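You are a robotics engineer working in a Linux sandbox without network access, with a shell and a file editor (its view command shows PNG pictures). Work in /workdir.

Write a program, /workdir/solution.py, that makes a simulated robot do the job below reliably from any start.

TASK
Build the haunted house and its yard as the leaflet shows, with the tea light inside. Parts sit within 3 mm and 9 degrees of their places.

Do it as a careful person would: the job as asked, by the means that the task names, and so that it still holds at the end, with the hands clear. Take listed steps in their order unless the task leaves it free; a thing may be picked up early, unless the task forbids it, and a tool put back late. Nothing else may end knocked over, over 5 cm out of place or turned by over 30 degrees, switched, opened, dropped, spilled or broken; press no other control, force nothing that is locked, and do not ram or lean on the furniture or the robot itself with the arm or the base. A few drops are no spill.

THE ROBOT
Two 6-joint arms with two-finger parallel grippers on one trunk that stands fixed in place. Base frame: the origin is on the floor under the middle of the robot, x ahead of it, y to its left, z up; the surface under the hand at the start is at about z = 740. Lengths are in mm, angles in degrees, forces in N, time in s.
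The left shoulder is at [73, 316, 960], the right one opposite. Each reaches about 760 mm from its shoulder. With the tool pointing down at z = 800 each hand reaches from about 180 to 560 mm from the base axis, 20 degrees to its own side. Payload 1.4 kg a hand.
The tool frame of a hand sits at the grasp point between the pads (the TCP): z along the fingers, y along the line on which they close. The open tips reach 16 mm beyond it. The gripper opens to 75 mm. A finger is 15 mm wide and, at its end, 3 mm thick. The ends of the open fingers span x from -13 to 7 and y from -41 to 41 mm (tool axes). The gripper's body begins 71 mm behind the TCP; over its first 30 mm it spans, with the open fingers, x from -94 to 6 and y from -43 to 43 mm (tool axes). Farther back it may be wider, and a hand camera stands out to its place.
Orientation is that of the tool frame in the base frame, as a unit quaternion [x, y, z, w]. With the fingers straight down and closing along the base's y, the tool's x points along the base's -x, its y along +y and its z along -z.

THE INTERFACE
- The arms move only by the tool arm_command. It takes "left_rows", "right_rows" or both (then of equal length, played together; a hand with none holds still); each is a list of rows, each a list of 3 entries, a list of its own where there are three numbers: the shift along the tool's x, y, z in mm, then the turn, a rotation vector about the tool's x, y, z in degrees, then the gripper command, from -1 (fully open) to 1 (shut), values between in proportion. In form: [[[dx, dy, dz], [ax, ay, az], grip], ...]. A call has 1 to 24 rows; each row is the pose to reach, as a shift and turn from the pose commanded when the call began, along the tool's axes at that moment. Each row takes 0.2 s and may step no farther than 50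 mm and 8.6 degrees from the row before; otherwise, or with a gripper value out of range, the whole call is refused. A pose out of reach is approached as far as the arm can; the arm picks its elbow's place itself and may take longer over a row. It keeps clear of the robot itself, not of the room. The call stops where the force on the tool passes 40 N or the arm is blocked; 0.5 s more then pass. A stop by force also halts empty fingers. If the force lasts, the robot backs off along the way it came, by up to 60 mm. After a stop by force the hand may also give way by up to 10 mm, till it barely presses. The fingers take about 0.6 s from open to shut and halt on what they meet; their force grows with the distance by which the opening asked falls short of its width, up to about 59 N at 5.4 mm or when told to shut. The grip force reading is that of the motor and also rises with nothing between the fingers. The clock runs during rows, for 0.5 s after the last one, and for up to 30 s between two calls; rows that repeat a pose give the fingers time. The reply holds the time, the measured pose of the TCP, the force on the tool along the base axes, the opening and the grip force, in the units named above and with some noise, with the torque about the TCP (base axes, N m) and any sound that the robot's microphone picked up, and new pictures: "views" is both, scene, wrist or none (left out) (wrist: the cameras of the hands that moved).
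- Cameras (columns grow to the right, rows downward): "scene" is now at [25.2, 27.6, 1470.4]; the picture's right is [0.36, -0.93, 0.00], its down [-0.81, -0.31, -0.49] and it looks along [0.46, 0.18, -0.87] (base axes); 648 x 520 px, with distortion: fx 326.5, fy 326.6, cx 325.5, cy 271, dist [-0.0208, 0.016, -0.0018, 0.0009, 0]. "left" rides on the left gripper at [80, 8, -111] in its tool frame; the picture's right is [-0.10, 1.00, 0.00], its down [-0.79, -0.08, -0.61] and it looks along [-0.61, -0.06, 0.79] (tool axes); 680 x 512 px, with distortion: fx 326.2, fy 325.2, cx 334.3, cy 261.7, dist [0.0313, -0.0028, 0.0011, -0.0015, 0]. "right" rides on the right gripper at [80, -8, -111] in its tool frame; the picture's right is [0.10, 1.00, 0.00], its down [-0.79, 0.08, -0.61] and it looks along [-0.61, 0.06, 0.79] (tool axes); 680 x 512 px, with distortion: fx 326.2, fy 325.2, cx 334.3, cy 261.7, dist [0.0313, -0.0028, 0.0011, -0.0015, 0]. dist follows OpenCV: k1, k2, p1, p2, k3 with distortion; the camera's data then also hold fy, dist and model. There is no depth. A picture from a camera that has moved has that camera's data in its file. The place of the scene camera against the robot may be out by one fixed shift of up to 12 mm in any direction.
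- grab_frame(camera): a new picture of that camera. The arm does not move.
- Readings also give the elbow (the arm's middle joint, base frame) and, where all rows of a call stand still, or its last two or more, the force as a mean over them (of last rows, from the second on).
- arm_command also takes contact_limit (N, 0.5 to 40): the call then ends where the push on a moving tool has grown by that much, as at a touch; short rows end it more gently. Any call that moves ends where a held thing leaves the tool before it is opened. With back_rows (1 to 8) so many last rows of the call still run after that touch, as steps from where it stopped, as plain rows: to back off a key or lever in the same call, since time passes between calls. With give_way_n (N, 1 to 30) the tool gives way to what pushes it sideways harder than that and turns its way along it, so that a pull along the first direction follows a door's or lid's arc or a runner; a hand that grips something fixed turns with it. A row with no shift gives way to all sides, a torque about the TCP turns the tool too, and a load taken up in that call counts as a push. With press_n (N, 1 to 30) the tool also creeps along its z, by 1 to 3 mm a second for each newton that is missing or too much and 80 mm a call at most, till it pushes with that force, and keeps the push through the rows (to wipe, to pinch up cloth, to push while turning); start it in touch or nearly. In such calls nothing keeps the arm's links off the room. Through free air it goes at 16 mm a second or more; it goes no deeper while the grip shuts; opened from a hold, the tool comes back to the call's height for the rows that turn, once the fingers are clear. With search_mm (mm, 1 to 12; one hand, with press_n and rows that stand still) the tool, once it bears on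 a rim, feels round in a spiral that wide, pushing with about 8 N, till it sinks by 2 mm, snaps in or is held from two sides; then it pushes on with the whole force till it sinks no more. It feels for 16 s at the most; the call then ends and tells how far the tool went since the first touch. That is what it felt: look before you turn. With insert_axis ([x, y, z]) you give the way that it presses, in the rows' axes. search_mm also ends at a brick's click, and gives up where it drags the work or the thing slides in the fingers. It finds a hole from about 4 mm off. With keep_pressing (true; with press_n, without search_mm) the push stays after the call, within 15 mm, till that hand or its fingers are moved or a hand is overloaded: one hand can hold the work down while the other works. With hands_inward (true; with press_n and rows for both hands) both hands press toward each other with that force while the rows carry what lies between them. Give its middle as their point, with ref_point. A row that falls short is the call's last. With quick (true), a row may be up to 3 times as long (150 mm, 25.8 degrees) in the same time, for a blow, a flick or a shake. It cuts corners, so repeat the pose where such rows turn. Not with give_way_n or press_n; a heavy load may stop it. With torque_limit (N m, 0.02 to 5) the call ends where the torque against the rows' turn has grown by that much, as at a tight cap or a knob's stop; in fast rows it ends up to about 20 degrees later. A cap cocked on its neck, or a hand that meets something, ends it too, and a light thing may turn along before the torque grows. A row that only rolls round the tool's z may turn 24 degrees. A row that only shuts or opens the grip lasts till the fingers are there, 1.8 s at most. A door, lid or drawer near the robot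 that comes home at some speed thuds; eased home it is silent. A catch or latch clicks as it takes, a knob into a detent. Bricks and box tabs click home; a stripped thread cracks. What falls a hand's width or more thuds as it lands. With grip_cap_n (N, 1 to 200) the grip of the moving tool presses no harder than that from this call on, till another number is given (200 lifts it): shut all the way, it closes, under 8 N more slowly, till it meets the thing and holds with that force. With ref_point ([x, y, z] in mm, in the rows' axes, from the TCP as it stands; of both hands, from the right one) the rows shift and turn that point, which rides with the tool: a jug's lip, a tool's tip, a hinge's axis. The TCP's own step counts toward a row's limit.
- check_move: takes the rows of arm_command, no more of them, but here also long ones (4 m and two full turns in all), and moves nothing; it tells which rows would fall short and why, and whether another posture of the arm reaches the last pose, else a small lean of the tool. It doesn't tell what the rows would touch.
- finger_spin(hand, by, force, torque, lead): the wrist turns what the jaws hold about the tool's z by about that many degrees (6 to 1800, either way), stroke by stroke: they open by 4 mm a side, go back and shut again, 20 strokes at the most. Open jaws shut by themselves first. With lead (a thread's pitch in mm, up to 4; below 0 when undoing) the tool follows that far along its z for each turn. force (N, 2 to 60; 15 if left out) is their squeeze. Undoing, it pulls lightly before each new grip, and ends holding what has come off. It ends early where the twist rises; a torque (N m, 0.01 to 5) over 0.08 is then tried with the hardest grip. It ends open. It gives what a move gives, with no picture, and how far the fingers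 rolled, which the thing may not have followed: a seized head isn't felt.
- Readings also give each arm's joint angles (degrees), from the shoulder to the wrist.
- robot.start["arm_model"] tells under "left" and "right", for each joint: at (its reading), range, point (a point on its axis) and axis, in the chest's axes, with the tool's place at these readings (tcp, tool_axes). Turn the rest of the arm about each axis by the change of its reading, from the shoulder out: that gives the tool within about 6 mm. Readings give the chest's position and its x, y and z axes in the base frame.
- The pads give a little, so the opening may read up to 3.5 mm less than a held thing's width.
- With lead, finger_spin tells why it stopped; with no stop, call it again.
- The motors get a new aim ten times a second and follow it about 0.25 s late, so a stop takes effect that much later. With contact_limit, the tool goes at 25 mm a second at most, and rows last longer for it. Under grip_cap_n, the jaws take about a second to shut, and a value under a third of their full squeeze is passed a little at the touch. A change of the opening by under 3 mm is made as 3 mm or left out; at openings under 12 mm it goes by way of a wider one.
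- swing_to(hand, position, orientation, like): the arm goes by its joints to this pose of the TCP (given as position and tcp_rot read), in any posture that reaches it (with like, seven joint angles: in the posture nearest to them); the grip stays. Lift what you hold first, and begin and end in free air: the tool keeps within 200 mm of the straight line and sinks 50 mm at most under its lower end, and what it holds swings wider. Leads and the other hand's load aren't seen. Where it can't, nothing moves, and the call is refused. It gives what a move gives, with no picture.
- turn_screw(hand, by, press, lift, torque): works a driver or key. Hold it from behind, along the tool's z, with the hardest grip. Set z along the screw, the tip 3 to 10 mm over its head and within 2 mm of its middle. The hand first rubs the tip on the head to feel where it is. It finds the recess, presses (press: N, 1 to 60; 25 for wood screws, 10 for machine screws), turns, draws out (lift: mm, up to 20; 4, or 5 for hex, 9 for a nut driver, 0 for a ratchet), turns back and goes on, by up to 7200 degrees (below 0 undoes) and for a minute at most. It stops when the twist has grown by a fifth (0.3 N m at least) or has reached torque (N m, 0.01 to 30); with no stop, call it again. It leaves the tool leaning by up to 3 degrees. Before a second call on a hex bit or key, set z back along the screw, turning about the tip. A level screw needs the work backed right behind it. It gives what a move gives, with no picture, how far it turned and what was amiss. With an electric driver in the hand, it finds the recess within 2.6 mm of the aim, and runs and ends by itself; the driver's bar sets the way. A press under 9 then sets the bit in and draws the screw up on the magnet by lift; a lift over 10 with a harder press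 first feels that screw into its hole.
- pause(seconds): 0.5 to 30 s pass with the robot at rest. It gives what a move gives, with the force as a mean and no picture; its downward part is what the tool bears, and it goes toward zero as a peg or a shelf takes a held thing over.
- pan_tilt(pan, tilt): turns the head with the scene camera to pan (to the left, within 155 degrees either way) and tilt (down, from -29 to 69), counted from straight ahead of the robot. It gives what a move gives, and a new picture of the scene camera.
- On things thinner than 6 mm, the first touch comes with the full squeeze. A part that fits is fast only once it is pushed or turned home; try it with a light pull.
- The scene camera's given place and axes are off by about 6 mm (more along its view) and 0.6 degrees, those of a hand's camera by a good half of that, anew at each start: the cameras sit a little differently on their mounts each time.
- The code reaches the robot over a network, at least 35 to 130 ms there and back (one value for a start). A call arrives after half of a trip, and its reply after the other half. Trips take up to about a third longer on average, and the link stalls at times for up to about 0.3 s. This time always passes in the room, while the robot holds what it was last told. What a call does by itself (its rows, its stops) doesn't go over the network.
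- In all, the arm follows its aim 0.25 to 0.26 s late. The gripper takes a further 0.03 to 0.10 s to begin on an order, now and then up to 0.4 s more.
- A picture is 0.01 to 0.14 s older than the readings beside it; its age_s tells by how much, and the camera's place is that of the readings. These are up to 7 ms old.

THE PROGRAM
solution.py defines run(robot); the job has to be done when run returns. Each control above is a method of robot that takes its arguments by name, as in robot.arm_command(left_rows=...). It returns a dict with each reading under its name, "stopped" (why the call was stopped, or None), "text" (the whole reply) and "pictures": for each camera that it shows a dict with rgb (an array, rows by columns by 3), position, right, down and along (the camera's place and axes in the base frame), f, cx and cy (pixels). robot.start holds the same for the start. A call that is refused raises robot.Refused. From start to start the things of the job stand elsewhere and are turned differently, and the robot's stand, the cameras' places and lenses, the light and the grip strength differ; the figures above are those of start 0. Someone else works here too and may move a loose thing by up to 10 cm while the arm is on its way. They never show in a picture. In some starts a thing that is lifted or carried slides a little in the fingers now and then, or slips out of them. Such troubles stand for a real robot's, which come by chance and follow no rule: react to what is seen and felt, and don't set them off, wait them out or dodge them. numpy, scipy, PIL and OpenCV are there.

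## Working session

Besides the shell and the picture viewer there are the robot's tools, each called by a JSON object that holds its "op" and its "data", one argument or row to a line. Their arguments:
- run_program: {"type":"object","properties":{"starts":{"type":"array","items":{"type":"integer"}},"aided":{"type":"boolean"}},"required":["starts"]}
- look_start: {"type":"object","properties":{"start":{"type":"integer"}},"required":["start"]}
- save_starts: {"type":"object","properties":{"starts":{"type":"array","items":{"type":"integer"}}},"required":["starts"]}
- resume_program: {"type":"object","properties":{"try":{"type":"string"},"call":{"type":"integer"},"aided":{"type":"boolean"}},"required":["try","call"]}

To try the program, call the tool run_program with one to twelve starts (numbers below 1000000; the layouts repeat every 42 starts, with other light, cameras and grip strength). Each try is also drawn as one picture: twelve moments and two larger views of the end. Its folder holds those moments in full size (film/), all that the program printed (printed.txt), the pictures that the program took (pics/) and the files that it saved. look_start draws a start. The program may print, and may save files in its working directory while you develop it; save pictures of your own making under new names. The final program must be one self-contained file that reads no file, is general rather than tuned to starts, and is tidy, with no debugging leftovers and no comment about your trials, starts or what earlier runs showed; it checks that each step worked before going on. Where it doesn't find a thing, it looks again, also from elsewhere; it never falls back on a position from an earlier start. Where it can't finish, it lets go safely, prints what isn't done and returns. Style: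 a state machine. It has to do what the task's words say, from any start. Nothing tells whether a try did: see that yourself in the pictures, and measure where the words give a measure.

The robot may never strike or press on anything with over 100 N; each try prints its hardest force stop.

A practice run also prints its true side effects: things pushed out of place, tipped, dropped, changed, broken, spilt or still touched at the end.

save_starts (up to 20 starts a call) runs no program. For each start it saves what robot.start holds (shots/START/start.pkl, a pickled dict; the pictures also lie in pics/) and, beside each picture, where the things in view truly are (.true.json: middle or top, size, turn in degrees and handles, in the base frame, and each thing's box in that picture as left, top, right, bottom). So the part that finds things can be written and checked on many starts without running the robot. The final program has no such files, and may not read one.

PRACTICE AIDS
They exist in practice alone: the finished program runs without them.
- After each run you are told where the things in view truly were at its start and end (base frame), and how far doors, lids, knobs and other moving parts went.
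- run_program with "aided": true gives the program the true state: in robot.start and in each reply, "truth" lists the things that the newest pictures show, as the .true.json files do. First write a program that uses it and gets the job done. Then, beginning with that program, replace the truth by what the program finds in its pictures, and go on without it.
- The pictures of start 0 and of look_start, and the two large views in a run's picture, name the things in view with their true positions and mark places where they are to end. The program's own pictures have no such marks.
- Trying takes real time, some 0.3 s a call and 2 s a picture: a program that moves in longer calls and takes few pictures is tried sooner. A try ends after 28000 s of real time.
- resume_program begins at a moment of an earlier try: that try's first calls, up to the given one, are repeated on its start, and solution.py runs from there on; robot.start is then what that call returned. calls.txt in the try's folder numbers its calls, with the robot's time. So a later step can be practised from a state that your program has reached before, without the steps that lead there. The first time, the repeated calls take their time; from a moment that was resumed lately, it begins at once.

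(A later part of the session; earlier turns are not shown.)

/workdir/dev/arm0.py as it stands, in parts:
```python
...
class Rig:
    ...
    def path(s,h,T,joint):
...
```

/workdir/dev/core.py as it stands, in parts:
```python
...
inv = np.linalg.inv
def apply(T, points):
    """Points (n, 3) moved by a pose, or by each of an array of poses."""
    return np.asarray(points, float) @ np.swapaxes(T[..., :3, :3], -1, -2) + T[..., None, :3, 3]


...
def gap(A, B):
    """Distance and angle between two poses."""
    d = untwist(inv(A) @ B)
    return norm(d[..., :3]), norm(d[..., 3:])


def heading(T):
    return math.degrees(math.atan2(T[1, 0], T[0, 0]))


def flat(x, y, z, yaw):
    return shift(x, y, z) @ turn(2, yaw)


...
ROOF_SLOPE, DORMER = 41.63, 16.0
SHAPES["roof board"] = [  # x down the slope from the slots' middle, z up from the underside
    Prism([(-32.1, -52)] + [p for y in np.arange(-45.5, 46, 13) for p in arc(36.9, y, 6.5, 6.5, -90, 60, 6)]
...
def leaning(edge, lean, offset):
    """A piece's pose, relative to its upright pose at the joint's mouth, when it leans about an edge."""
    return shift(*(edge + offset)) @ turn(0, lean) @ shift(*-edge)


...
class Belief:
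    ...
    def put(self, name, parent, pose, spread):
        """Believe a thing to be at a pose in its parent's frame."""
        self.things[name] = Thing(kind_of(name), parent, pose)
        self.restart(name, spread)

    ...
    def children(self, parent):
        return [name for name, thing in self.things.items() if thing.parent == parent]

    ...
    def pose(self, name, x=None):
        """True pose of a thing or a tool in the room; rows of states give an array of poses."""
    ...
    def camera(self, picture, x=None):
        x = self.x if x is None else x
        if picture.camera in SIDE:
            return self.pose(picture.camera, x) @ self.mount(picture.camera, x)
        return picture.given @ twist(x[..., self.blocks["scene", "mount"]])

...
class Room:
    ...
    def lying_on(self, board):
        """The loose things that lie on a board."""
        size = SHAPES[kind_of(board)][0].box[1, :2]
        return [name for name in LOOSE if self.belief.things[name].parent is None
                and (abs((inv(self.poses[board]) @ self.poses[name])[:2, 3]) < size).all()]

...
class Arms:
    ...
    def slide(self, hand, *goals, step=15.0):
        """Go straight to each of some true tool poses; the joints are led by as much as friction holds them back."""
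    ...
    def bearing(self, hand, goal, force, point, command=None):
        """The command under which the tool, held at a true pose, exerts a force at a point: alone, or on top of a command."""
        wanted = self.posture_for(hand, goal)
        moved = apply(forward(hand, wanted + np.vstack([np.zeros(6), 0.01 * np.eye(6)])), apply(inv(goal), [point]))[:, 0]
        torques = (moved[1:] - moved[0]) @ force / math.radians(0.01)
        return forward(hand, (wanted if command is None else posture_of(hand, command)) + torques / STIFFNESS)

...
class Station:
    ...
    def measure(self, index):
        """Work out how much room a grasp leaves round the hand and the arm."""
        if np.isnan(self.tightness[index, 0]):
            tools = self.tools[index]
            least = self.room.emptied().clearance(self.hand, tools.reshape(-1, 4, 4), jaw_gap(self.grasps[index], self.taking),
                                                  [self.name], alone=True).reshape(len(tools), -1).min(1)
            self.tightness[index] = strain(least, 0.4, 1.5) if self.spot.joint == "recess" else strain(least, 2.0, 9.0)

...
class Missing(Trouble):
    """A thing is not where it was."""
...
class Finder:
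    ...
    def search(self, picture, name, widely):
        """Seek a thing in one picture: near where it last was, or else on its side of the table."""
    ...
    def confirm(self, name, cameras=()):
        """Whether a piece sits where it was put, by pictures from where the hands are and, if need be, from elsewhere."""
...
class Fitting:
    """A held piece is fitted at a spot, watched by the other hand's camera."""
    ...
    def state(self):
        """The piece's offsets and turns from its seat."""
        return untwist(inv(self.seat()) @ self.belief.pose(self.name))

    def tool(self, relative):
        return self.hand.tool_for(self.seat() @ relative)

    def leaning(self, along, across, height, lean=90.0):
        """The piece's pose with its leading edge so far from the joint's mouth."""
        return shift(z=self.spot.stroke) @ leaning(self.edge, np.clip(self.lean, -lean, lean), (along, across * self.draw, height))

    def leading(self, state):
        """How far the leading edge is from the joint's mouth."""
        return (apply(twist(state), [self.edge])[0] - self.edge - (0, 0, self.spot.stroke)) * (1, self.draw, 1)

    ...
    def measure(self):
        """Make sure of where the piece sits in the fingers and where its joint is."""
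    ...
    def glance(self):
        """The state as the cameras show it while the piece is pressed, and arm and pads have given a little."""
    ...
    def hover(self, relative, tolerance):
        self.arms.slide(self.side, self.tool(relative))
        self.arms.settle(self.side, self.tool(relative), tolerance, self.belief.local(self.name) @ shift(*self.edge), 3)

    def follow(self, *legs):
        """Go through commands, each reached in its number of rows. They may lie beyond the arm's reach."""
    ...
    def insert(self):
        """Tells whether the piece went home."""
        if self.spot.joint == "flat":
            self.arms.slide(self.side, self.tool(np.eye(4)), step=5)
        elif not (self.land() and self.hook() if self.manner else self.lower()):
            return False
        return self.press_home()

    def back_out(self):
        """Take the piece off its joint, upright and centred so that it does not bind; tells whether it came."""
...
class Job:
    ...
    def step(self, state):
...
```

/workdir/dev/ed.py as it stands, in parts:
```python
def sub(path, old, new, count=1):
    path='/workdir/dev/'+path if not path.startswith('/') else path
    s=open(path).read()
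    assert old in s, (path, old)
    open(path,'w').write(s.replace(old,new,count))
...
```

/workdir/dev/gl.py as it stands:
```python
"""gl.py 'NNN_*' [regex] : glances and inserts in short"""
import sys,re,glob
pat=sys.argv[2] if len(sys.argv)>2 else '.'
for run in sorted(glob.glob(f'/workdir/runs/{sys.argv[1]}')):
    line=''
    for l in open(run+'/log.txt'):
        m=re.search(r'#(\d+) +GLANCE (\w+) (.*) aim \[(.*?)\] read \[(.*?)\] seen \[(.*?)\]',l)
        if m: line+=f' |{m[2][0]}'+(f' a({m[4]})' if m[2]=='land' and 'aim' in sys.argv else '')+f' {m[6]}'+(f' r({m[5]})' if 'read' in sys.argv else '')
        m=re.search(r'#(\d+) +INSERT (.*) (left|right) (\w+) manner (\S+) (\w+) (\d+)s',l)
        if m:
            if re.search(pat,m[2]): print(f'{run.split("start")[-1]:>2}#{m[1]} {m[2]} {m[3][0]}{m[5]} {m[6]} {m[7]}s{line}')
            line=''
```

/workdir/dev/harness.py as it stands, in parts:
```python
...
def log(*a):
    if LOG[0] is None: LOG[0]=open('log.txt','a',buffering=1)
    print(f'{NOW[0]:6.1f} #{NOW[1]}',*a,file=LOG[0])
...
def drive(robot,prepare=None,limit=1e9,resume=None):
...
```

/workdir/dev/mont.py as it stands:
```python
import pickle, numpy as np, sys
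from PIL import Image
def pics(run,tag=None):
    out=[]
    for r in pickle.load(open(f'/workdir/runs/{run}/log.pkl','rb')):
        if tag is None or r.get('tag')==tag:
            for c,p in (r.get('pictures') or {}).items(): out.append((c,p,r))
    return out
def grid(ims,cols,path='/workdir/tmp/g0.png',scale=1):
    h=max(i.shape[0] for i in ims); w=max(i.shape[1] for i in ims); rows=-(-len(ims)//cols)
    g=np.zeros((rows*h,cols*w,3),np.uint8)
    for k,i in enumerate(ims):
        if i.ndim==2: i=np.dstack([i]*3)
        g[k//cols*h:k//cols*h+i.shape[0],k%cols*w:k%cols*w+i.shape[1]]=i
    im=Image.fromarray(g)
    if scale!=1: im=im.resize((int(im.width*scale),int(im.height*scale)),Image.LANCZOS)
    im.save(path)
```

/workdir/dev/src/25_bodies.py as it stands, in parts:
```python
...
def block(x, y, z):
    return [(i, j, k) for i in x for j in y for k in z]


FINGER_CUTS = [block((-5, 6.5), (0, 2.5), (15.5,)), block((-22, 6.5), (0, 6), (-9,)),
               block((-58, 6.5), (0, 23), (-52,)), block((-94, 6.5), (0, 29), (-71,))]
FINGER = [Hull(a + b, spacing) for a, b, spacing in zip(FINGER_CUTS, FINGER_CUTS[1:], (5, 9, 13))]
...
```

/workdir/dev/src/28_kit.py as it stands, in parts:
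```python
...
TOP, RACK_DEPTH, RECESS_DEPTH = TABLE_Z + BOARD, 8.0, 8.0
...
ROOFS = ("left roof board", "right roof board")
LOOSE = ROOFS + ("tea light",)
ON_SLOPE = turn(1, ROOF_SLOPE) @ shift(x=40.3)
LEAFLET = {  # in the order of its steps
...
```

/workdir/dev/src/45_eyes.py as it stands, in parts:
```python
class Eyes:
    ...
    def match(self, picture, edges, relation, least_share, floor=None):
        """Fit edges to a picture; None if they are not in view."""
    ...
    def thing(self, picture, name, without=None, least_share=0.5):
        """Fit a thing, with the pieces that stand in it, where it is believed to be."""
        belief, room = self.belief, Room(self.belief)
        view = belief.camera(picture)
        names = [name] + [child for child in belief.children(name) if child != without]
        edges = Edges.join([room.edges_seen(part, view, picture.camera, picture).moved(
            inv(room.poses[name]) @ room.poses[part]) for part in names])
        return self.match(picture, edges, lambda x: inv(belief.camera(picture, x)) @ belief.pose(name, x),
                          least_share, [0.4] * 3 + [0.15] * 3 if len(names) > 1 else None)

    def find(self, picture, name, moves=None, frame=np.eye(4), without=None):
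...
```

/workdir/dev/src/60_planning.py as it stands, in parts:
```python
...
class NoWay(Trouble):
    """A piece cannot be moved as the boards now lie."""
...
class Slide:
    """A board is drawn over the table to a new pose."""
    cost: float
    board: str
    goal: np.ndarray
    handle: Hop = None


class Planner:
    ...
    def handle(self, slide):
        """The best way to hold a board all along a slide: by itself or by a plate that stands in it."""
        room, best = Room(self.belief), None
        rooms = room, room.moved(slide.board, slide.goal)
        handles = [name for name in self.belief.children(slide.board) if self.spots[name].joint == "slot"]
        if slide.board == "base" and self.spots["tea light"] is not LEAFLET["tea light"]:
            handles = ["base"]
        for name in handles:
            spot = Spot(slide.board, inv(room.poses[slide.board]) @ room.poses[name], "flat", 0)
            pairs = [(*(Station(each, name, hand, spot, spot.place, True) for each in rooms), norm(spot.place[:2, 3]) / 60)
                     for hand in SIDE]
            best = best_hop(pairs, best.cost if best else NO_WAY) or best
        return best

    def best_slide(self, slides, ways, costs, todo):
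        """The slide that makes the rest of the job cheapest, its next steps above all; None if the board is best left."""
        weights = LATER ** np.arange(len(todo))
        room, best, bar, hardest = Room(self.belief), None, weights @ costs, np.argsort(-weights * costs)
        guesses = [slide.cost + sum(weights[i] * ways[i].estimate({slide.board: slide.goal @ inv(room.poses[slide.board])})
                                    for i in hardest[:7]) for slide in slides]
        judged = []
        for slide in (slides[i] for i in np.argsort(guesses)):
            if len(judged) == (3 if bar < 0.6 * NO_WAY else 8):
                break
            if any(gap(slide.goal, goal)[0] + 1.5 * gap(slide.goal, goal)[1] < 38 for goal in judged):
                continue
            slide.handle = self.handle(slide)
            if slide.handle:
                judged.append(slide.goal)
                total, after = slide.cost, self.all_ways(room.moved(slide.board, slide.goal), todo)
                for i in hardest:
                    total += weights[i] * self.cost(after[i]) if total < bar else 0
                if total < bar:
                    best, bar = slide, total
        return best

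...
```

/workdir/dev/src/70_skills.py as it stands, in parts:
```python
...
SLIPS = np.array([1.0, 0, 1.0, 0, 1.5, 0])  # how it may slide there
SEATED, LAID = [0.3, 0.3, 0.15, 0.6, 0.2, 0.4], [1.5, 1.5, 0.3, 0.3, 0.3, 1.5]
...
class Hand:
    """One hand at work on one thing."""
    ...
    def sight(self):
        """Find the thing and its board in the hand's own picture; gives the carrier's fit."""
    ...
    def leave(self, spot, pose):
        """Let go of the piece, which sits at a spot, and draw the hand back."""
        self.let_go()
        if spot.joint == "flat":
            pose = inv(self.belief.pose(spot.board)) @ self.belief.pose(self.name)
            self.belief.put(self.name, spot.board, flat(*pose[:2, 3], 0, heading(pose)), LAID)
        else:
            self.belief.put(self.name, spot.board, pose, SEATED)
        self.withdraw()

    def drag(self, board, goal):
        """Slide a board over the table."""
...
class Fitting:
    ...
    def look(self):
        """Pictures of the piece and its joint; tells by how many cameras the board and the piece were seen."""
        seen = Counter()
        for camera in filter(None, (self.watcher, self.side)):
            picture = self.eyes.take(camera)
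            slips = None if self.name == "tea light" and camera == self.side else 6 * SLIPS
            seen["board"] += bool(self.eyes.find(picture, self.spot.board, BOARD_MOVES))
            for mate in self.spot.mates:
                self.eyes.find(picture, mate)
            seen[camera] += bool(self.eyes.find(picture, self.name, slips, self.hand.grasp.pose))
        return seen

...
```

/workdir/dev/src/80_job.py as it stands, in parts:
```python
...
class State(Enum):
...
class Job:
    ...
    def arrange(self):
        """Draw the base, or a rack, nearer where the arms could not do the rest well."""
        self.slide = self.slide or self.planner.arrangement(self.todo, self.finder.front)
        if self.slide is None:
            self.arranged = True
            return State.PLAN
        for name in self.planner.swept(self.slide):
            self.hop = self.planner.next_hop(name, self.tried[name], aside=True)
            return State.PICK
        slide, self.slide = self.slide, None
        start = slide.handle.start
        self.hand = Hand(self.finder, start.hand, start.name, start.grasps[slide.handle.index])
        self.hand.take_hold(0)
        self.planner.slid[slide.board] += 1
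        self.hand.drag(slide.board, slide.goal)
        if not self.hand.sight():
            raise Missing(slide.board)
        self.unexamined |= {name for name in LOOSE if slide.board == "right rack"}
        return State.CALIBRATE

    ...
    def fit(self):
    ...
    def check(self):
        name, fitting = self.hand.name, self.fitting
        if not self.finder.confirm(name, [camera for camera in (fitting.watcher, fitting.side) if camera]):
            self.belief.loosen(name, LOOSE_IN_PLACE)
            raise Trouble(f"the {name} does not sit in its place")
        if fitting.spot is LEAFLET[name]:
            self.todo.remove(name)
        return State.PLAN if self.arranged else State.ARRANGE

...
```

```bash
cd /workdir/dev; python3 gl.py '022_*' 'roof' | grep -v ' [lr]0 ' | sed 's/ roof board//' | cut -c1-170
```

```text
126#242 left l1 OK 15s |l 3.4 -2.2 0.4 |l 1.0 -2.0 -0.1 |p -0.2 0.4 -6.3
126#282 right r-1 OK 28s |l 2.5 -2.1 1.0 |l 1.2 -1.2 1.2 |l -0.2 -0.5 0.4 |p -0.8 0.2 -5.7
129#314 left l1 OK 17s |l 2.0 -2.7 0.3 |l -0.2 -2.3 0.0 |p -0.8 -0.3 -5.9
129#347 right r-1 OK 21s |l 2.4 -3.7 0.6 |l 0.5 -1.6 0.4 |p -0.5 -0.1 -5.7
131#267 left l1 OK 12s |l 1.2 -3.3 0.2 |p -1.0 0.3 -5.9
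131#311 right r1 OK 26s |l -3.9 -4.9 0.2 |l -1.4 -3.9 0.1 |l -1.3 -3.0 -0.3 |p -1.6 -0.7 -6.0
136#242 left l-1 FAIL 19s |l 2.7 -2.6 0.2 |l 2.0 -1.5 0.4 |l 2.1 -1.9 0.5 |l 1.7 -1.6 0.4
136#255 left l-1 OK 11s |l -0.7 -0.4 -1.4 |p -0.1 0.3 -6.2
136#291 right r-1 FAIL 23s |l 3.9 -3.4 0.6 |l -0.3 -1.3 0.4 |h -0.3 -0.3 0.8 |h -0.6 0.8 -2.2
136#305 right r-1 FAIL 15s |l 1.2 -2.5 1.0 |h 0.7 -2.4 0.9 |h 1.7 -2.6 1.7
136#322 right r-1 FAIL 18s |l 1.0 -1.2 1.0 |h 0.5 -1.0 0.9 |h 1.3 -1.5 0.9
136#347 right r-1 FAIL 21s |l 4.1 -2.7 1.1 |l -0.9 -1.1 0.4 |h -1.8 -0.2 0.2 |h -0.2 -1.4 0.4
136#364 right r-1 FAIL 16s |l -0.1 -1.4 0.2 |h -0.2 -0.8 0.8 |h 1.1 -2.0 1.7
136#379 right r-1 OK 14s |l 0.3 -1.2 0.7 |p -0.6 0.0 -5.6
137#261 left r1 FAIL 22s |l 1.7 -4.6 -0.4 |l 0.5 -3.7 -0.5 |h 0.6 -0.9 0.9 |h 1.0 -1.9 1.2
137#276 left r1 FAIL 15s |l 2.3 -1.2 -2.1 |h 2.8 -1.4 -0.5 |h 7.2 -6.2 -0.3
137#297 left r1 FAIL 19s |l 3.0 -1.1 -1.9 |l 1.6 -3.8 -2.0 |h 1.2 -1.5 0.6 |h 8.1 -6.3 -0.2
137#314 left r-1 FAIL 14s |l 0.5 -1.7 0.1 |h 0.8 -1.5 0.7 |h 1.3 -2.3 1.0
137#334 left r-1 FAIL 18s |l 2.5 -1.3 0.9 |l 1.2 -3.1 0.2 |h 1.1 -2.6 0.9 |h 1.5 -3.8 1.0
137#347 left r-1 OK 11s |l -0.1 -1.2 0.0 |p -0.4 -0.1 -6.1
137#429 right l1 FAIL 28s |l 4.3 -2.2 0.7 |l 2.8 -2.0 0.6 |l 1.6 -2.1 0.0 |l 2.9 -2.2 0.5
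137#444 right l1 OK 15s |l 1.2 -1.2 -0.2 |p -0.2 0.0 -5.7
139#215 left l-1 FAIL 12s |l 1.0 -3.6 -0.3 |h 1.1 -3.5 0.2 |h 1.4 -5.2 0.7
139#242 left l-1 FAIL 24s |l 3.4 -2.4 0.4 |l 1.4 -2.4 0.3 |l -0.1 -3.9 -0.3 |h 0.3 -3.6 0.1 |h 1.6 -5.2 0.6
139#259 left l-1 FAIL 15s |l 0.9 -2.3 -0.3 |h 0.8 -1.9 -0.0 |h 1.4 -3.0 0.8
139#283 left l1 OK 18s |l 2.2 -2.9 0.1 |l 2.0 -1.8 0.2 |l 0.5 -2.0 -0.2 |p -0.7 0.4 -6.3
139#317 right r1 FAIL 20s |l -0.3 -4.0 0.0 |l 1.0 -2.8 0.0 |h 1.1 -2.4 0.8 |h 3.9 -6.3 1.3
139#337 right r1 FAIL 18s |l 2.0 -2.4 0.7 |l 1.1 -3.8 0.2 |h 1.2 -3.5 0.9 |h 3.1 -6.9 1.3
139#354 right r1 FAIL 15s |l -0.0 -2.5 0.1 |h 0.6 -1.5 0.8 |h 1.7 -4.8 1.1
139#382 right r-1 OK 23s |l 1.9 -2.4 0.7 |l 2.0 -2.5 0.6 |l 1.6 -2.0 0.8 |l -0.0 0.3 -2.5 |p -0.4 0.0 -5.5
140#381 right r-1 FAIL 14s |l 1.0 -2.6 0.3 |h 1.6 -0.1 0.9 |h 2.2 -0.7 0.6
140#398 right r-1 FAIL 17s |l 1.1 -1.4 0.4 |h 1.3 0.1 1.1 |h 2.2 -0.6 0.8
140#411 right r-1 OK 12s |l -0.1 -1.5 -0.1 |p -0.7 0.8 -5.4
150#249 left l1 OK 9s |l 0.8 -2.7 -0.0 |p -0.9 0.5 -5.7
150#276 right l1 FAIL 13s |l 1.2 -3.5 -0.2 |h 1.0 -3.1 0.6 |h 1.0 -3.9 1.0
150#293 right l1 FAIL 17s |l 1.1 -2.7 0.1 |h 1.3 -2.0 0.6 |h 1.1 -2.9 1.1
150#308 right l1 FAIL 14s |l 1.1 -2.8 -0.1 |h 1.3 -2.4 0.7 |h 1.6 -3.9 1.0
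150#331 right l-1 FAIL 17s |l 3.0 -1.7 0.7 |l 1.2 -1.3 0.4 |h 1.8 -1.2 0.3 |h 2.1 -1.5 0.4
150#361 right l-1 FAIL 27s |l 1.7 -2.6 0.1 |l -0.2 -0.2 -0.3 |l 0.5 -1.5 -0.4 |h 0.6 -1.5 0.8 |h 1.4 -1.4 0.6
150#377 right l-1 FAIL 15s |l 0.4 -2.0 0.1 |h 1.5 -2.1 0.5 |h 2.4 -2.6 0.7
150#417 right l1 FAIL 14s |l 0.9 -3.3 0.1 |h 1.1 -2.7 0.7 |h 1.0 -3.3 0.9
150#434 right l1 FAIL 15s |l 0.4 -3.2 0.0 |h 0.8 -2.7 0.6 |h 0.6 -3.5 0.9
150#450 right l1 FAIL 14s |l 0.1 -2.6 0.2 |h 0.7 -1.8 0.7 |h 0.6 -2.9 1.0
150#482 right l-1 FAIL 26s |l 3.9 -1.2 0.7 |l 1.4 -2.1 0.5 |l 1.1 -3.1 0.1 |h 0.8 -2.8 0.9 |h 1.6 -3.2 0.8
150#496 right l-1 FAIL 13s |l -0.0 -2.3 -0.0 |h 0.4 -2.2 0.7 |h 1.7 -1.9 0.9
150#513 right l-1 FAIL 15s |l 0.2 -1.3 -0.1 |h 0.1 -1.1 0.7 |h 1.1 -1.6 0.9
150#572 right r1 FAIL 32s |l 2.3 -1.5 0.4 |l 2.4 -2.0 0.5 |l 1.9 -2.8 0.2 |l 1.1 -2.3 0.3 |h 0.3 -1.8 0.7 |h 1.4 -2.8 1.0
150#589 right r1 FAIL 16s |l 1.0 -1.7 0.3 |h 0.6 -1.5 0.7 |h 2.2 -2.6 0.9
150#618 right r1 OK 26s |l 1.8 -2.8 0.1 |l 1.8 -3.2 0.0 |l -0.1 -1.4 -0.3 |p -0.3 -0.0 -5.7
151#260 left r1 FAIL 18s |l 0.7 -3.2 0.1 |h 0.9 -3.0 0.5 |h 0.9 -3.3 0.6
151#276 left r1 FAIL 14s |l 1.3 -3.2 0.2 |h 1.7 -3.1 0.6 |h 2.3 -3.7 0.7
151#290 left r1 FAIL 12s |l 0.5 -1.4 0.0 |h 0.3 -0.5 0.5 |h 0.8 -1.2 0.5
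151#316 left r-1 FAIL 20s |l 1.7 -3.2 0.1 |l 2.8 -2.4 0.3 |l 1.1 -3.3 -0.3 |h 1.2 -3.2 -0.1 |h 1.4 -3.8 0.0
151#331 left r-1 OK 12s |l -0.6 -1.1 -0.6 |p -0.3 0.0 -6.2
151#363 right r-1 OK 18s |l 2.7 -2.4 0.4 |l 0.8 -2.6 -0.1 |p -0.6 0.4 -5.6
153#256 left l1 OK 23s |l 1.5 -2.2 0.7 |l 1.4 -2.0 0.7 |l -1.1 -0.8 -1.3 |p -0.5 0.0 -6.1
153#285 right r-1 OK 16s |l 3.1 -1.7 0.7 |l 0.0 -2.0 0.1 |p -0.1 0.3 -5.9
164#241 left l1 FAIL 16s |l -0.2 -1.8 -0.5 |h -0.3 -1.8 0.3 |h 1.1 -3.0 0.5
164#255 left l1 OK 12s |l -0.1 -0.7 -2.2 |p -0.4 -0.5 -6.2
164#281 right r-1 OK 12s |l 0.4 -2.8 -0.3 |p -0.7 -0.6 -6.0
```

```bash
cd /workdir/dev; cp -r src src_bak_022; cat ed.py; python3 - <<'E'
from ed import *
sub('src/25_bodies.py','''block((-22, 6.5), (0, 6), (-9,)),
               block((-58, 6.5), (0, 23), (-52,))''','''block((-25, 6.5), (0, 6), (-9,)),
               block((-73, 6.5), (0, 23), (-52,))''')
# two loose things are never in one place
sub('src/45_eyes.py','''        return self.match(picture, edges, lambda x: inv(belief.camera(picture, x)) @ belief.pose(name, x),
                          least_share, [0.4] * 3 + [0.15] * 3 if len(names) > 1 else None)
''','''        fit = self.match(picture, edges, lambda x: inv(belief.camera(picture, x)) @ belief.pose(name, x),
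                         least_share, [0.4] * 3 + [0.15] * 3 if len(names) > 1 else None)
        if fit and name in LOOSE:
            fit.found = all(gap(view @ fit.pose, room.poses[other])[0] > 30 for other in LOOSE if other != name)
        return fit
''')
# no wide search for a plate seen edge-on
sub('src/70_skills.py','''            slips = None if self.name == "tea light" and camera == self.side else 6 * SLIPS
''','''            slips = 6 * SLIPS if camera == self.watcher or self.name in ROOFS else None
''')
# a piece that is laid down is loose again
sub('src/70_skills.py','''            pose = inv(self.belief.pose(spot.board)) @ self.belief.pose(self.name)
            self.belief.put(self.name, spot.board, flat(*pose[:2, 3], 0, heading(pose)), LAID)
''','''            pose = self.belief.pose(self.name)
            self.belief.put(self.name, None, flat(*pose[:2, 3], TOP, heading(pose)), LAID)
''')
sub('src/80_job.py','''        if not self.finder.confirm(name, [camera for camera in (fitting.watcher, fitting.side) if camera]):
''','''        if fitting.spot.joint == "flat":
            self.unexamined.add(name)
            return State.CALIBRATE
        if not self.finder.confirm(name, [camera for camera in (fitting.watcher, fitting.side) if camera]):
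''')
sub('src/80_job.py','''        slide, self.slide = self.slide, None
        start = slide.handle.start
        self.hand = Hand(self.finder, start.hand, start.name, start.grasps[slide.handle.index])
''','''        slide, self.slide = self.slide, None
        handle = self.planner.handle(slide)
        if handle is None:
            raise NoWay(f"no way to hold the {slide.board}")
        self.hand = Hand(self.finder, handle.start.hand, handle.start.name, handle.start.grasps[handle.index])
''')
sub('src/80_job.py','''        self.hand.drag(slide.board, slide.goal)
        if not self.hand.sight():
            raise Missing(slide.board)
        self.unexamined |= {name for name in LOOSE if slide.board == "right rack"}
''','''        self.unexamined.update(Room(self.belief).lying_on(slide.board))
        self.hand.drag(slide.board, slide.goal)
        if not self.hand.sight():
            raise Missing(slide.board)
''')
sub('src/60_planning.py','''    goal: np.ndarray
    handle: Hop = None
''','''    goal: np.ndarray
''')
sub('src/60_planning.py','''            slide.handle = self.handle(slide)
            if slide.handle:
''','''            if self.handle(slide):
''')
sub('src/60_planning.py','''        handles = [name for name in self.belief.children(slide.board) if self.spots[name].joint == "slot"]
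''','''        handles = [name for name in self.belief.children(slide.board) if self.spots[name].joint == "slot" and name not in TOP_HEAVY]
''')
sub('src/28_kit.py','''LOOSE = ROOFS + ("tea light",)
''','''LOOSE, TOP_HEAVY = ROOFS + ("tea light",), ("forked tree", "tall tree", "bat")
''')
E
./build.sh; grep -n "handle" plan.py why.py fake.py smoke.py | head; for r in 150 136 139 151 137; do echo $r; ./lg 022_start$r -g 'CARRY (left|right) roof' | tr '\n' ' '; echo; done; cat /workdir/solution.py
```

```text
def sub(path, old, new, count=1):
    path='/workdir/dev/'+path if not path.startswith('/') else path
    s=open(path).read()
    assert old in s, (path, old)
    open(path,'w').write(s.replace(old,new,count))
def cut(path, first, nxt, new):
    """replace from the line starting with `first` up to the one starting with `nxt`"""
    path='/workdir/dev/'+path if not path.startswith('/') else path
    s=open(path).read(); a=s.index(first); b=s.index(nxt,a+1) if nxt else len(s)
    open(path,'w').write(s[:a]+new+s[b:])
plan.py:17:            board,goal,hop=sl.board,sl.goal,sl.handle
150
411#210 CARRY left roof board cpu 137 463#236 CARRY left roof board cpu 146 505#261 CARRY right roof board cpu 153 570#310 CARRY right roof board cpu 168 650#379 CARRY right roof board cpu 187 683#401 CARRY right roof board cpu 195 750#452 CARRY right roof board cpu 211 825#515 CARRY right roof board cpu 228 865#536 CARRY right roof board cpu 236 
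136
410#216 CARRY left roof board cpu 138 476#268 CARRY right roof board cpu 151 552#324 CARRY right roof board cpu 174 
139
345#199 CARRY left roof board cpu 72 420#261 CARRY left roof board cpu 87 462#294 CARRY right roof board cpu 95 537#356 CARRY right roof board cpu 111 
151
430#243 CARRY left roof board cpu 122 495#292 CARRY left roof board cpu 138 557#344 CARRY right roof board cpu 152 
137
459#237 CARRY left roof board cpu 122 539#299 CARRY left roof board cpu 143 657#373 CARRY right roof board cpu 176 696#396 CARRY right roof board cpu 184 
import sys; sys.path.insert(0,'/workdir/dev')
from harness import *
def run(robot):
    drive(robot, None, 1050)
```

```bash
cd /workdir/dev; sed -i 's/board,goal,hop=sl.board,sl.goal,sl.handle/board,goal,hop=sl.board,sl.goal,P.handle(sl)/' plan.py; cat plan.py; cat > exp_roof.py <<'E'
from harness import *
V={}
def bear(self,press,pull,lead=False):
    """force on top of the present command"""
    seat=self.seat(); edge=apply(self.belief.pose(self.name),[self.edge])[0]
    force=seat[:3,:3]@(0,pull*self.draw,-press)
    aim=self.arms.bearing(self.side,self.belief.pose(self.side),force,edge,self.arms.aims[self.side])
    self.follow((aim,3),(aim,1))
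def land(self):
    want=np.array(V['want'])
    for _ in range(4):
        self.hover(self.leaning(*self.aim,3.5),(1.3,1.3,2.0))
        self.arms.slide(self.side,self.tool(self.leaning(*self.aim,V['depth'])),step=2.5)
        bear(self,V['press'],0)
        along,across,height=self.leading(self.glance())
        if abs(along-want[0])<1.35 and -3.6<across<-0.2 and height<1.2 or height<-0.8 and abs(along)<2.5 and across<1: return True
        lag=self.leading(self.state())[:2]-self.aim
        self.aim=np.clip(self.aim-0.75*((along,across)-want-0.55*lag),want-4,want+4)
    return False
def hook(self):
    total=0
    for pull in V['pulls']:
        bear(self,0,pull); total+=pull
        seen=self.leading(self.glance())
        if seen[2]<-1.2 or seen[1]>0.5: break
    if seen[2]>-1.0: return False
    n=self.seat()[:3,:3]
    def push(rel,press,pull): return self.arms.bearing(self.side,self.tool(rel),n@(0,pull*self.draw,-press),apply(self.seat()@rel,[self.edge])[0])
    self.follow((push(self.leaning(-0.5,0.3,-2.5),2.2,1.0),2),(push(self.leaning(-0.5,0.3,-4,3.0),2.7,0.5),6))
    return self.leading(self.glance())[2]<-2.5
Fitting.land,Fitting.hook=land,hook
def trials(variants,n):
    def prepare(J):
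        J.step(State.CARRY); STATE[0]=State.FIT; F=J.fitting
        for i in range(n):
            V.update(variants[i%len(variants)]); log('PRINT variant',V)
            F.aim=np.array(V['want'],float)
            F.measure(); ok=F.insert()
            if not F.back_out(): log('PRINT stuck'); break
        return State.END
    return prepare
E
cat > ../solution.py <<'E'
import sys; sys.path.insert(0,'/workdir/dev')
from exp_roof import *
def run(robot):
    drive(robot, trials([dict(want=(-0.5,-1.8),depth=-0.7,press=1.0,pulls=(1.4,0.8,0.8))],7), resume='/workdir/runs/022_start150/ck_0261.pkl')
E
```

```text
"""planning only: pieces are teleported"""
from fake import *
def plan(k,seed=0,show=False):
    R=Fake(k,seed); J=R.job=Job(R); B=J.belief; W=R.W; B.x[:len(W.x)-W.x.size]=B.x[:0]
    for key in B.blocks:
        if isinstance(key,tuple): B.x[B.blocks[key]]=W.x[W.blocks[key]]
    for n in SEARCHES: B.put(n,None,W.pose(n),[1]*6)
    for h in SIDE: B.arms[h].joints=PARKED; B.arms[h].reading=forward(h,PARKED)
    J.finder.fence_in(); P=J.planner; t0=time.process_time(); notes=[]; b0=B.pose('base'); todo=list(J.todo)
    def do(h):
        B.put(h.start.name,h.end.spot.board,h.end.pose,[1]*6); J.spots[h.start.name]=h.end.spot
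    def short(n): return ''.join(w[0] for w in n.split()[:-1])+n.split()[-1][:5]
    def arrange(todo):
        for _ in range(8):
            sl=P.arrangement(todo,J.finder.front)
            if sl is None: break
            board,goal,hop=sl.board,sl.goal,P.handle(sl)
            for _ in range(3):
                for n in P.swept(sl): do(P.next_hop(n,[],aside=True)); notes.append('aside:'+short(n))
            d=goal[:2,3]-B.pose(board)[:2,3]; notes.append(f'{short(board)}({d[0]:.0f},{d[1]:.0f},{heading(inv(B.pose(board))@goal):.0f};{short(hop.start.name)}{hop.cost:.0f})')
            for n in Room(B).lying_on(board): B.put(n,None,goal@inv(B.pose(board))@B.pose(n),[1]*6)
            B.put(board,None,goal,[1]*6); P.slid[board]+=1
    try: arrange(todo)
    except Trouble as e: notes.append('FAIL '+str(e))
    t1=time.process_time()
    for j,name in enumerate(todo):
        again=False
        for i in range(5):
            try:
                o=P.in_the_way(name); h=P.next_hop(o or name,[],aside=bool(o)); do(h)
            except Trouble as e:
                if again: notes.append('FAIL:'+short(name)); break
                again=True; notes.append('|')
                try: arrange(todo[j:])
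                except Trouble as e: notes.append('FAIL '+str(e))
                continue
            if h.end.spot is LEAFLET[name]:
                if 4<h.start.grasps[h.index].width and name not in LOOSE: notes.append('E:'+short(name))
                if h.cost>6: notes.append(f'{short(name)}={h.cost:.0f}')
                break
            notes.append(('aside:'+short(o)) if o else f'stop:{short(name)}{h.cost:.0f}')
        else: notes.append('FAIL:loop')
    print(f'{k:2d} base {b0[0,3]:.0f},{b0[1,3]:.0f},{heading(b0):.0f} front {J.finder.front:.0f} cpu {t1-t0:.0f}+{time.process_time()-t1:.0f}',*notes,flush=True)
    return J
if __name__=='__main__':
    for a in sys.argv[1:]: plan(int(a))
```

{"op": "resume_program", "data": {
  "try": "022_start150",
  "call": 261
}}

```text
start 150: the program ran to its end; ended at 696 s after 197 calls; force stops 0; side effects: hh roof is still touched; picture: runs/023_start150/film.png
truly, at the start (base frame, mm): yard base middle [443.0, 115.0, 746.0], turned 178.0 degrees; side wall middle [381.0, 453.0, 783.0], turned -88.0 degrees; side wall middle [386.0, 317.0, 783.0], turned -88.0 degrees; window gable middle [546.0, 323.0, 805.0], turned -88.0 degrees; door gable middle [541.0, 459.0, 805.0], turned -88.0 degrees; chimney ridge middle [316.0, 437.0, 775.0], turned -88.0 degrees; bat cutout middle [321.0, 302.0, 765.0], turned -88.0 degrees; forked tree middle [456.0, 448.0, 800.0], turned -88.0 degrees; tall tree middle [461.0, 328.0, 805.0], turned -88.0 degrees; gravestone cutout middle [470.0, -67.0, 768.0], turned -88.0 degrees; gravestone cutout middle [476.0, -202.0, 768.0], turned -88.0 degrees; ghost cutout middle [473.0, -137.0, 777.0], turned -88.0 degrees; yard pumpkin middle [479.0, -270.0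, 770.0], turned -88.0 degrees; picket fence middle [542.0, -109.0, 767.0], turned -88.0 degrees; picket fence middle [547.0, -229.0, 767.0], turned -88.0 degrees; roof board middle [362.0, -68.0, 763.0], turned -110.0 degrees
truly, at the end (base frame, mm): yard base middle [407.0, 104.0, 746.0], turned 177.0 degrees; side wall middle [482.0, 58.0, 783.0], turned -93.0 degrees; side wall middle [398.0, 63.0, 783.0], turned -93.0 degrees; window gable middle [437.0, 19.0, 806.0], turned 177.0 degrees; door gable middle [442.0, 103.0, 806.0], turned 177.0 degrees; chimney ridge middle [440.0, 71.0, 875.0], turned -93.0 degrees; bat cutout middle [321.0, 302.0, 765.0], turned -88.0 degrees; forked tree middle [456.0, 448.0, 800.0], turned -88.0 degrees; tall tree middle [461.0, 328.0, 805.0], turned -88.0 degrees; gravestone cutout middle [476.0, -202.0, 768.0], turned -88.0 degrees; ghost cutout middle [473.0, -137.0, 777.0], turned -88.0 degrees; picket fence middle [542.0, -109.0, 767.0], turned -88.0 degrees; picket fence middle [547.0, -229.0, 767.0], turned -88.0 degrees; roof board middle [381.0, 57.0, 867.0], turned 177.0 degrees; roof board middle [480.0, 58.0, 848.0], turned -3.0 degrees; battery tea light middle [439.0, 60.0, 762.0], turned -81.0 degrees
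696 Not done: right roof board, bat, forked tree, tall tree, left gravestone, right gravestone, pumpkin, ghost, left fence, right fence
```

```bash
cd /workdir/dev; python3 gl.py '023_*' . read | cut -c1-330
```

```text
150#290 right roof board l1 FAIL 24s |l 0.9 -2.3 -0.3 r(1.3 -1.9 -0.5) |l 1.1 -2.6 -0.1 r(1.6 -2.2 -0.2) |l 0.3 -3.5 -0.1 r(0.7 -2.8 -0.4) |h -0.1 -1.7 -0.1 r(0.6 0.0 -0.6) |h -0.3 1.8 -1.0 r(0.8 2.7 -1.1)
150#329 right roof board l1 OK 32s |l 1.0 -2.8 -0.3 r(1.3 -2.0 -0.4) |l 2.1 -2.6 -0.1 r(2.6 -1.8 -0.3) |l -0.2 -2.8 -0.1 r(0.3 -1.8 -0.5) |h -0.3 -2.4 -0.1 r(0.2 -0.3 -0.6) |h -0.6 -1.4 -0.3 r(-0.2 0.6 -0.4) |h -1.5 1.9 -1.9 r(-0.9 5.0 -2.8) |h -0.4 0.8 -5.9 r(-0.2 3.3 -6.8) |p -0.0 0.2 -5.6 r(0.8 1.3 -6.9)
150#351 right roof board l1 FAIL 15s |l 0.6 -2.6 0.1 r(1.2 -1.3 0.1) |h 0.1 -1.5 0.1 r(0.8 0.6 -0.1) |h 0.2 -0.7 0.3 r(1.1 1.7 -0.2) |h -0.1 0.1 0.3 r(0.6 2.6 -0.6)
150#385 right roof board l1 OK 28s |l 1.5 -2.8 0.3 r(2.2 -1.9 -0.4) |l 1.0 -2.4 0.1 r(1.8 -1.7 -0.0) |l 0.5 -1.5 0.1 r(1.4 -0.4 -0.2) |h 0.3 -0.3 -0.4 r(1.0 1.2 -0.7) |h -0.5 1.9 -1.1 r(0.4 3.7 -1.0) |h -0.3 0.6 -5.7 r(0.4 3.0 -6.9) |p -0.3 0.2 -5.7 r(1.3 1.5 -6.9)
150#407 right roof board l1 FAIL 16s |l 0.8 -1.6 0.5 r(1.3 -1.2 0.2) |h 0.8 -1.0 0.9 r(0.9 0.7 0.1) |h 0.4 0.0 0.3 r(0.7 1.4 -0.2) |h 0.4 0.3 0.7 r(0.7 2.6 0.0)
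150#434 right roof board l1 OK 22s |l -0.3 -2.6 -0.1 r(0.3 -1.6 -0.4) |h -0.5 -2.3 0.0 r(-0.1 -0.3 -0.6) |h -0.5 0.1 0.3 r(0.0 2.3 -0.5) |h -1.1 1.2 -1.9 r(-0.3 3.6 -2.5) |h -0.5 0.6 -5.5 r(-0.3 2.8 -6.4) |p -0.8 0.0 -5.5 r(0.5 1.5 -6.4)
150#456 right roof board l1 FAIL 16s |l -0.1 -1.7 -0.2 r(0.2 -1.4 0.1) |h -0.4 -1.1 -0.2 r(-0.2 0.4 -0.1) |h -0.5 -1.1 -0.0 r(0.1 0.3 -0.0) |h -0.7 1.9 -0.5 r(-0.0 3.1 -0.5)
```

```bash
cd /workdir/dev; cat dr.py | head -20; python3 dr.py '022_*' | cut -c1-200 | head -30; python3 - <<'E'
import glob,re
# board share in the second sight, just before the jaws shut
import numpy as np
S=[]
for f in glob.glob('/workdir/runs/022_*/log.txt'):
    last={}
    for l in open(f):
        m=re.search(r'#\d+       [lr] (base|left rack|right rack): (ok|NO) sh ([\d.]+) am (\d+)',l)
        if m: last=(m[1],float(m[3]),int(m[4]))
        if 'jaws<take_hold' in l and last: S.append(last)
for b in ('base','left rack','right rack'):
    a=np.array([s[1:] for s in S if s[0]==b]); print(b,len(a),np.percentile(a[:,0],[0,5,25,50]),np.percentile(a[:,1],[0,5,25,50]))
E
```

```text
import glob,re,sys
rows=[]
for f in sorted(glob.glob('/workdir/runs/'+sys.argv[1]+'/log.txt')):
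    L=open(f).read().split('\n'); st=f.split('start')[-1].split('/')[0]; state=''; hop=''
    for i,l in enumerate(L):
        m=re.search(r'#\d+ ([A-Z]+) ',l)
        if m: state=m[1]
        m=re.search(r'hop (.*)',l)
        if m: hop=m[1]
        m=re.search(r'#(\d+) +drawn (.*) (True|False) shortfall (\S+)',l)
        if m:
            P=[x for x in L[max(0,i-8):i] if ' rows ' in x]
            F=[re.search(r'F \[(.*?)\]',x)[1] for x in P[-2:]]
            rows.append((float(m[4]),st,m[1],state,m[2],m[3],sum('draw_out' in x for x in P),F,hop[len(m[2]):][:22]))
import numpy as np
print(len(rows),np.percentile([r[0] for r in rows if r[3]=='PICK'],[5,25,50,75,90,95,99]))
for r in sorted(rows,reverse=True):
    if r[0]>2.6 or r[6]>1: print(*r)
287 [-1.1  -0.2   0.6   1.2   2.2   2.65  3.83]
4.2 140 231 PICK door gable True 4 ['-12.5 -2.3 -0.8', '-5.0 -1.2 -1.3']  left grasp 38 cost 4.
4.1 126 159 PICK door gable True 1 ['-0.2 0.3 -0.4', '1.7 0.0 -0.8']  left grasp 18 cost 2.
3.8 126 512 PICK ghost True 1 ['0.4 0.2 0.4', '-1.4 0.4 -5.2']  left grasp 16 cost 0.
3.6 140 382 FIT right roof board True 1 ['-0.8 0.9 -2.1']  right grasp 9 cost 0.
3.6 129 215 PICK door gable True 1 ['-3.6 -0.3 0.0', '-2.2 -0.1 -2.5']  left grasp 48 cost 1.
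3.5 139 318 FIT right roof board True 1 ['3.1 1.1 -1.1']  right grasp 10 cost 0
3.4 140 399 FIT right roof board True 1 ['4.1 1.7 -4.4']  right grasp 9 cost 0.
3.4 137 149 PICK window gable True 7 ['-13.3 0.5 -0.6', '-5.7 -0.4 -0.6']  left grasp 40 cost 3.
3.2 139 260 FIT left roof board True 1 ['2.9 0.1 -1.1']  left grasp 7 cost 0.9
3.2 136 365 FIT right roof board True 1 ['-0.3 0.4 -1.5']  right grasp 29 cost 0
3.2 136 216 PICK left roof board True 1 ['-0.1 0.4 0.5', '-1.1 1.0 -2.1']  left grasp 1 cost 1.7
3.2 129 570 PICK ghost True 1 ['-2.9 2.5 0.3', '-0.5 0.4 -0.8']  left grasp 32 cost 2.
3.2 126 45 PICK tea light True 1 ['-0.2 0.9 -0.7', '0.7 1.0 -0.7']  left grasp 18 cost 4.
2.9 140 505 FIT forked tree True 1 ['-0.1 0.0 -1.6']  left grasp 70 cost 5.
2.9 136 348 FIT right roof board True 1 ['2.9 1.8 -1.5']  right grasp 29 cost 0
2.9 136 323 FIT right roof board True 1 ['2.1 1.6 -0.8']  right grasp 29 cost 0
2.9 136 163 PICK door gable True 1 ['2.8 -0.3 0.7', '10.8 0.2 -0.8']  left grasp 48 cost 2.
2.7 131 227 PICK left roof board True 1 ['-0.5 -0.1 -0.9', '-0.1 1.2 -1.8']  left grasp 21 cost 14
2.6 140 189 PICK window gable True 4 ['5.5 -0.1 -0.3', '-12.2 0.2 -1.6']  left grasp 6 cost 10.
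base 40 [0.5  0.51 0.73 0.8 ] [258.   294.15 375.25 444.  ]
left rack 102 [0.59 0.68 0.72 0.78] [104. 139. 281. 457.]
right rack 74 [0.66   0.7465 0.8325 0.87  ] [ 22.    78.25 239.5  338.5 ]
```

```bash
cd /workdir/dev; for r in 137 150 136 131 153 129 139 151 164 126; do echo "== $r"; ./lg 022_start$r -g 'PRINT' | grep -v 'does not go in\|Not done\|are built' | cut -c1-100; done; ./lg 022_start137 297 375 -f -g 'base: |INSERT|PRINT|offset' | grep -v '(' | cut -c1-100 | tail -32
```

```text
== 137
625#360 PRINT pick: the base is not where it was
639#365 PRINT pick: the base is not where it was
== 150
94#28 PRINT arrange: the base is not where it was
== 136
327#184 PRINT pick: no free way for the right arm
327#184 PRINT pick: no free way for the right arm
327#184 PRINT pick: no free way for the right arm
== 131
478#243 PRINT check: the left roof board does not sit in its place
== 153
81#29 PRINT calibrate: the left roof board is not where it was
== 129
102#40 PRINT pick: the tea light is not where it was
== 139
62#28 PRINT pick: the tea light has moved
== 151
== 164
== 126
279#146 PRINT pick: the left rack is not where it was
880#523 PRINT fit: the base is not where it was
569#323 l base: ok sh 0.78 am 631 su 0 d [0.2 0.0 -0.0 0.0 0.0 0.1]
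569#323 r base: ok sh 0.64 am 349 su 1 d [0.9 0.3 -0.1 -0.1 -0.0 0.1]
574#328 l base: ok sh 0.78 am 634 su 0 d [0.1 -0.3 0.0 -0.0 0.0 -0.1]
574#328 r base: ok sh 0.62 am 356 su 1 d [0.7 0.6 0.0 -0.1 -0.0 0.3]
578#331 l base: ok sh 0.82 am 659 su 0 d [0.2 0.0 -0.0 0.0 -0.0 0.0]
578#331 r base: ok sh 0.64 am 447 su 1 d [0.5 -1.4 -0.1 -0.1 -0.0 0.0]
582#334 l base: ok sh 0.79 am 638 su 0 d [0.3 0.0 -0.0 -0.0 -0.0 -0.0]
582#334 r base: ok sh 0.62 am 451 su 0 d [-0.2 -1.0 -0.4 -0.2 -0.0 -0.0]
582#334 INSERT left roof board right pegs manner -1 FAIL 18s
586#337 l base: ok sh 0.76 am 667 su 0 d [-0.2 -0.2 0.0 -0.0 -0.0 0.0]
586#338 r base: ok sh 0.63 am 322 su 1 d [0.5 0.3 0.2 0.0 -0.1 0.1]
592#343 l base: ok sh 0.77 am 621 su 0 d [0.0 0.0 -0.0 0.0 0.0 0.1]
592#343 r base: ok sh 0.62 am 344 su 1 d [-0.0 0.6 -0.4 -0.1 0.1 0.1]
597#347 l base: ok sh 0.78 am 600 su 0 d [0.4 0.2 -0.0 0.0 0.0 0.0]
597#347 r base: ok sh 0.63 am 469 su 0 d [0.2 -0.6 -0.2 -0.1 -0.0 -0.0]
597#347 INSERT left roof board right pegs manner -1 OK 11s
603#351 l base: ok sh 0.79 am 605 su 0 d [-0.1 0.1 -0.0 0.0 -0.0 0.0]
603#351 offset left roof board None
603#352 r base: ok sh 0.61 am 430 su 1 d [0.3 -0.3 0.3 -0.0 -0.1 -0.1]
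603#352 offset left roof board None
612#355 l base: ok sh 0.65 am 495 su 2 d [0.1 -0.8 0.4 -0.1 0.0 0.0]
612#355 offset left roof board None
616#357 l base: ok sh 0.61 am 411 su 7 d [-0.6 -0.6 -0.2 -0.1 0.2 -0.2]
616#357 offset left roof board [1.7 1.2]
625#360 r base: NO sh 0.40 am 200 su 5 d [0.0 -0.3 0.2 0.0 0.2 -0.1]
625#360 PRINT pick: the base is not where it was
632#363 s base: ok sh 0.60 am 280 su 1 d [-3.2 -2.4 0.1 -0.0 0.0 4.1]
639#365 r base: NO sh 0.49 am 372 su 4 d [0.2 -0.0 0.0 -0.0 0.2 0.1]
639#365 PRINT pick: the base is not where it was
644#367 s base: ok sh 0.60 am 280 su 1 d [-2.5 -1.4 0.0 -0.0 0.0 4.1]
651#369 r base: ok sh 0.57 am 524 su 2 d [0.2 -0.3 -0.1 -0.1 0.1 0.1]
654#371 r base: ok sh 0.53 am 401 su 4 d [-0.4 0.1 0.2 -0.0 0.2 0.1]
```

```bash
cd /workdir/dev; python3 show.py 022_start137 360 365; ./lg 022_start150 22 34 -f -a -g 'base|PRINT' | grep -v '(' | cut -c1-110; ./lg 022_start136 175 192 -g 'PRINT|hop|^[A-Z]+ ' | cut -c1-100;  ./lg 022_start131 236 250 -g 'PRINT|hop|offset|roof board: |INSERT' | grep -v '(' | cut -c1-100
```

```text
44#22 r base: ok sh 0.67 am 40 su 0 d [0.4 -0.3 -0.1 -0.0 -0.0 0.0]
57#24 r base: ok sh 0.89 am 392 su 2 d [1.1 0.5 -0.8 0.0 -0.2 -0.0]
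61#26 r base: ok sh 0.91 am 296 su 9 d [3.1 0.6 -3.4 0.3 -0.4 0.1]
61#26 at base [441.7 116.8 751.9] yaw 177.9 tilt 0.1
94#28 l base: NO sh 0.05 am 21 su 0 d [0.4 -0.3 -0.4 -0.1 -0.1 0.0]
94#28 PRINT arrange: the base is not where it was
94#28 at base [441.7 116.8 751.9] yaw 177.9 tilt 0.1
102#31 s base: ok sh 0.96 am 236 su 0 d [0.8 0.6 -0.2 0.0 -0.0 2.0]
102#31 at base [515.4 88.6 752.0] yaw 178.0 tilt 0.0
102#31 at base [515.4 88.6 752.0] yaw 178.0 tilt 0.0
132#33 l base: ok sh 0.93 am 415 su 4 d [-0.6 -0.9 1.8 0.0 0.0 0.2]
321#180 GLANCE press_home door gable aim [0.0 -0.0] read [0.9 -0.7 -69.9] seen [-0.3 0.2 -70.0] stat
321#180 INSERT door gable left lap manner 0 OK 13s
327#183 CHECK door gable cpu 86
327#184 PLAN ridge cpu 86
327#184 hop ridge left grasp 15 cost 1.0 to place
327#184 PICK ridge cpu 86
327#184 PRINT pick: no free way for the right arm
327#184 RECOVER ridge cpu 101
327#184 CALIBRATE ridge cpu 101
327#184 PLAN ridge cpu 101
327#184 hop ridge left grasp 45 cost 1.2 to place
327#184 PICK ridge cpu 101
327#184 PRINT pick: no free way for the right arm
327#184 RECOVER ridge cpu 116
327#184 CALIBRATE ridge cpu 116
327#184 PLAN ridge cpu 116
327#184 hop ridge left grasp 17 cost 1.7 to place
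327#184 PICK ridge cpu 117
327#184 PRINT pick: no free way for the right arm
327#184 RECOVER ridge cpu 130
327#184 CALIBRATE ridge cpu 130
327#184 PLAN ridge cpu 130
327#184 hop ridge left grasp 47 cost 2.0 to place
327#184 PICK ridge cpu 130
373#192 CARRY ridge cpu 134
469#236 r left roof board: ok sh 0.67 am 30 su 25 d [-1.4 0.2 2.5 -1.4 2.1 0.8]
469#236 l left roof board: NO sh 0.32 am 73 su 13 d [0.7 -0.7 1.7 0.1 -1.3 -1.0]
469#236 INSERT left roof board left flat manner 0 OK 5s
474#240 r left roof board: ok sh 0.72 am 87 su 6 d [-1.3 -5.2 -0.1 0.1 -0.2 -0.0]
474#240 offset left roof board [5.3 0.2]
474#241 l left roof board: ok sh 0.67 am 165 su 7 d [-1.2 -5.5 0.0 -0.0 -0.0 -0.1]
474#241 offset left roof board [5.4 0.1]
478#243 l left roof board: ok sh 0.73 am 205 su 6 d [-1.1 -5.3 0.0 -0.2 -0.0 -0.1]
478#243 offset left roof board [5.3 0.2]
478#243 PRINT check: the left roof board does not sit in its place
478#243 hop left roof board left grasp 0 cost 6.9 to place
482#245 l left roof board: ok sh 0.82 am 202 su 7 d [-0.8 -5.4 -0.1 -0.0 0.1 -0.1]
484#247 l left roof board: ok sh 0.66 am 144 su 2 d [-0.4 -0.1 -0.1 -0.0 -0.1 -0.0]
```

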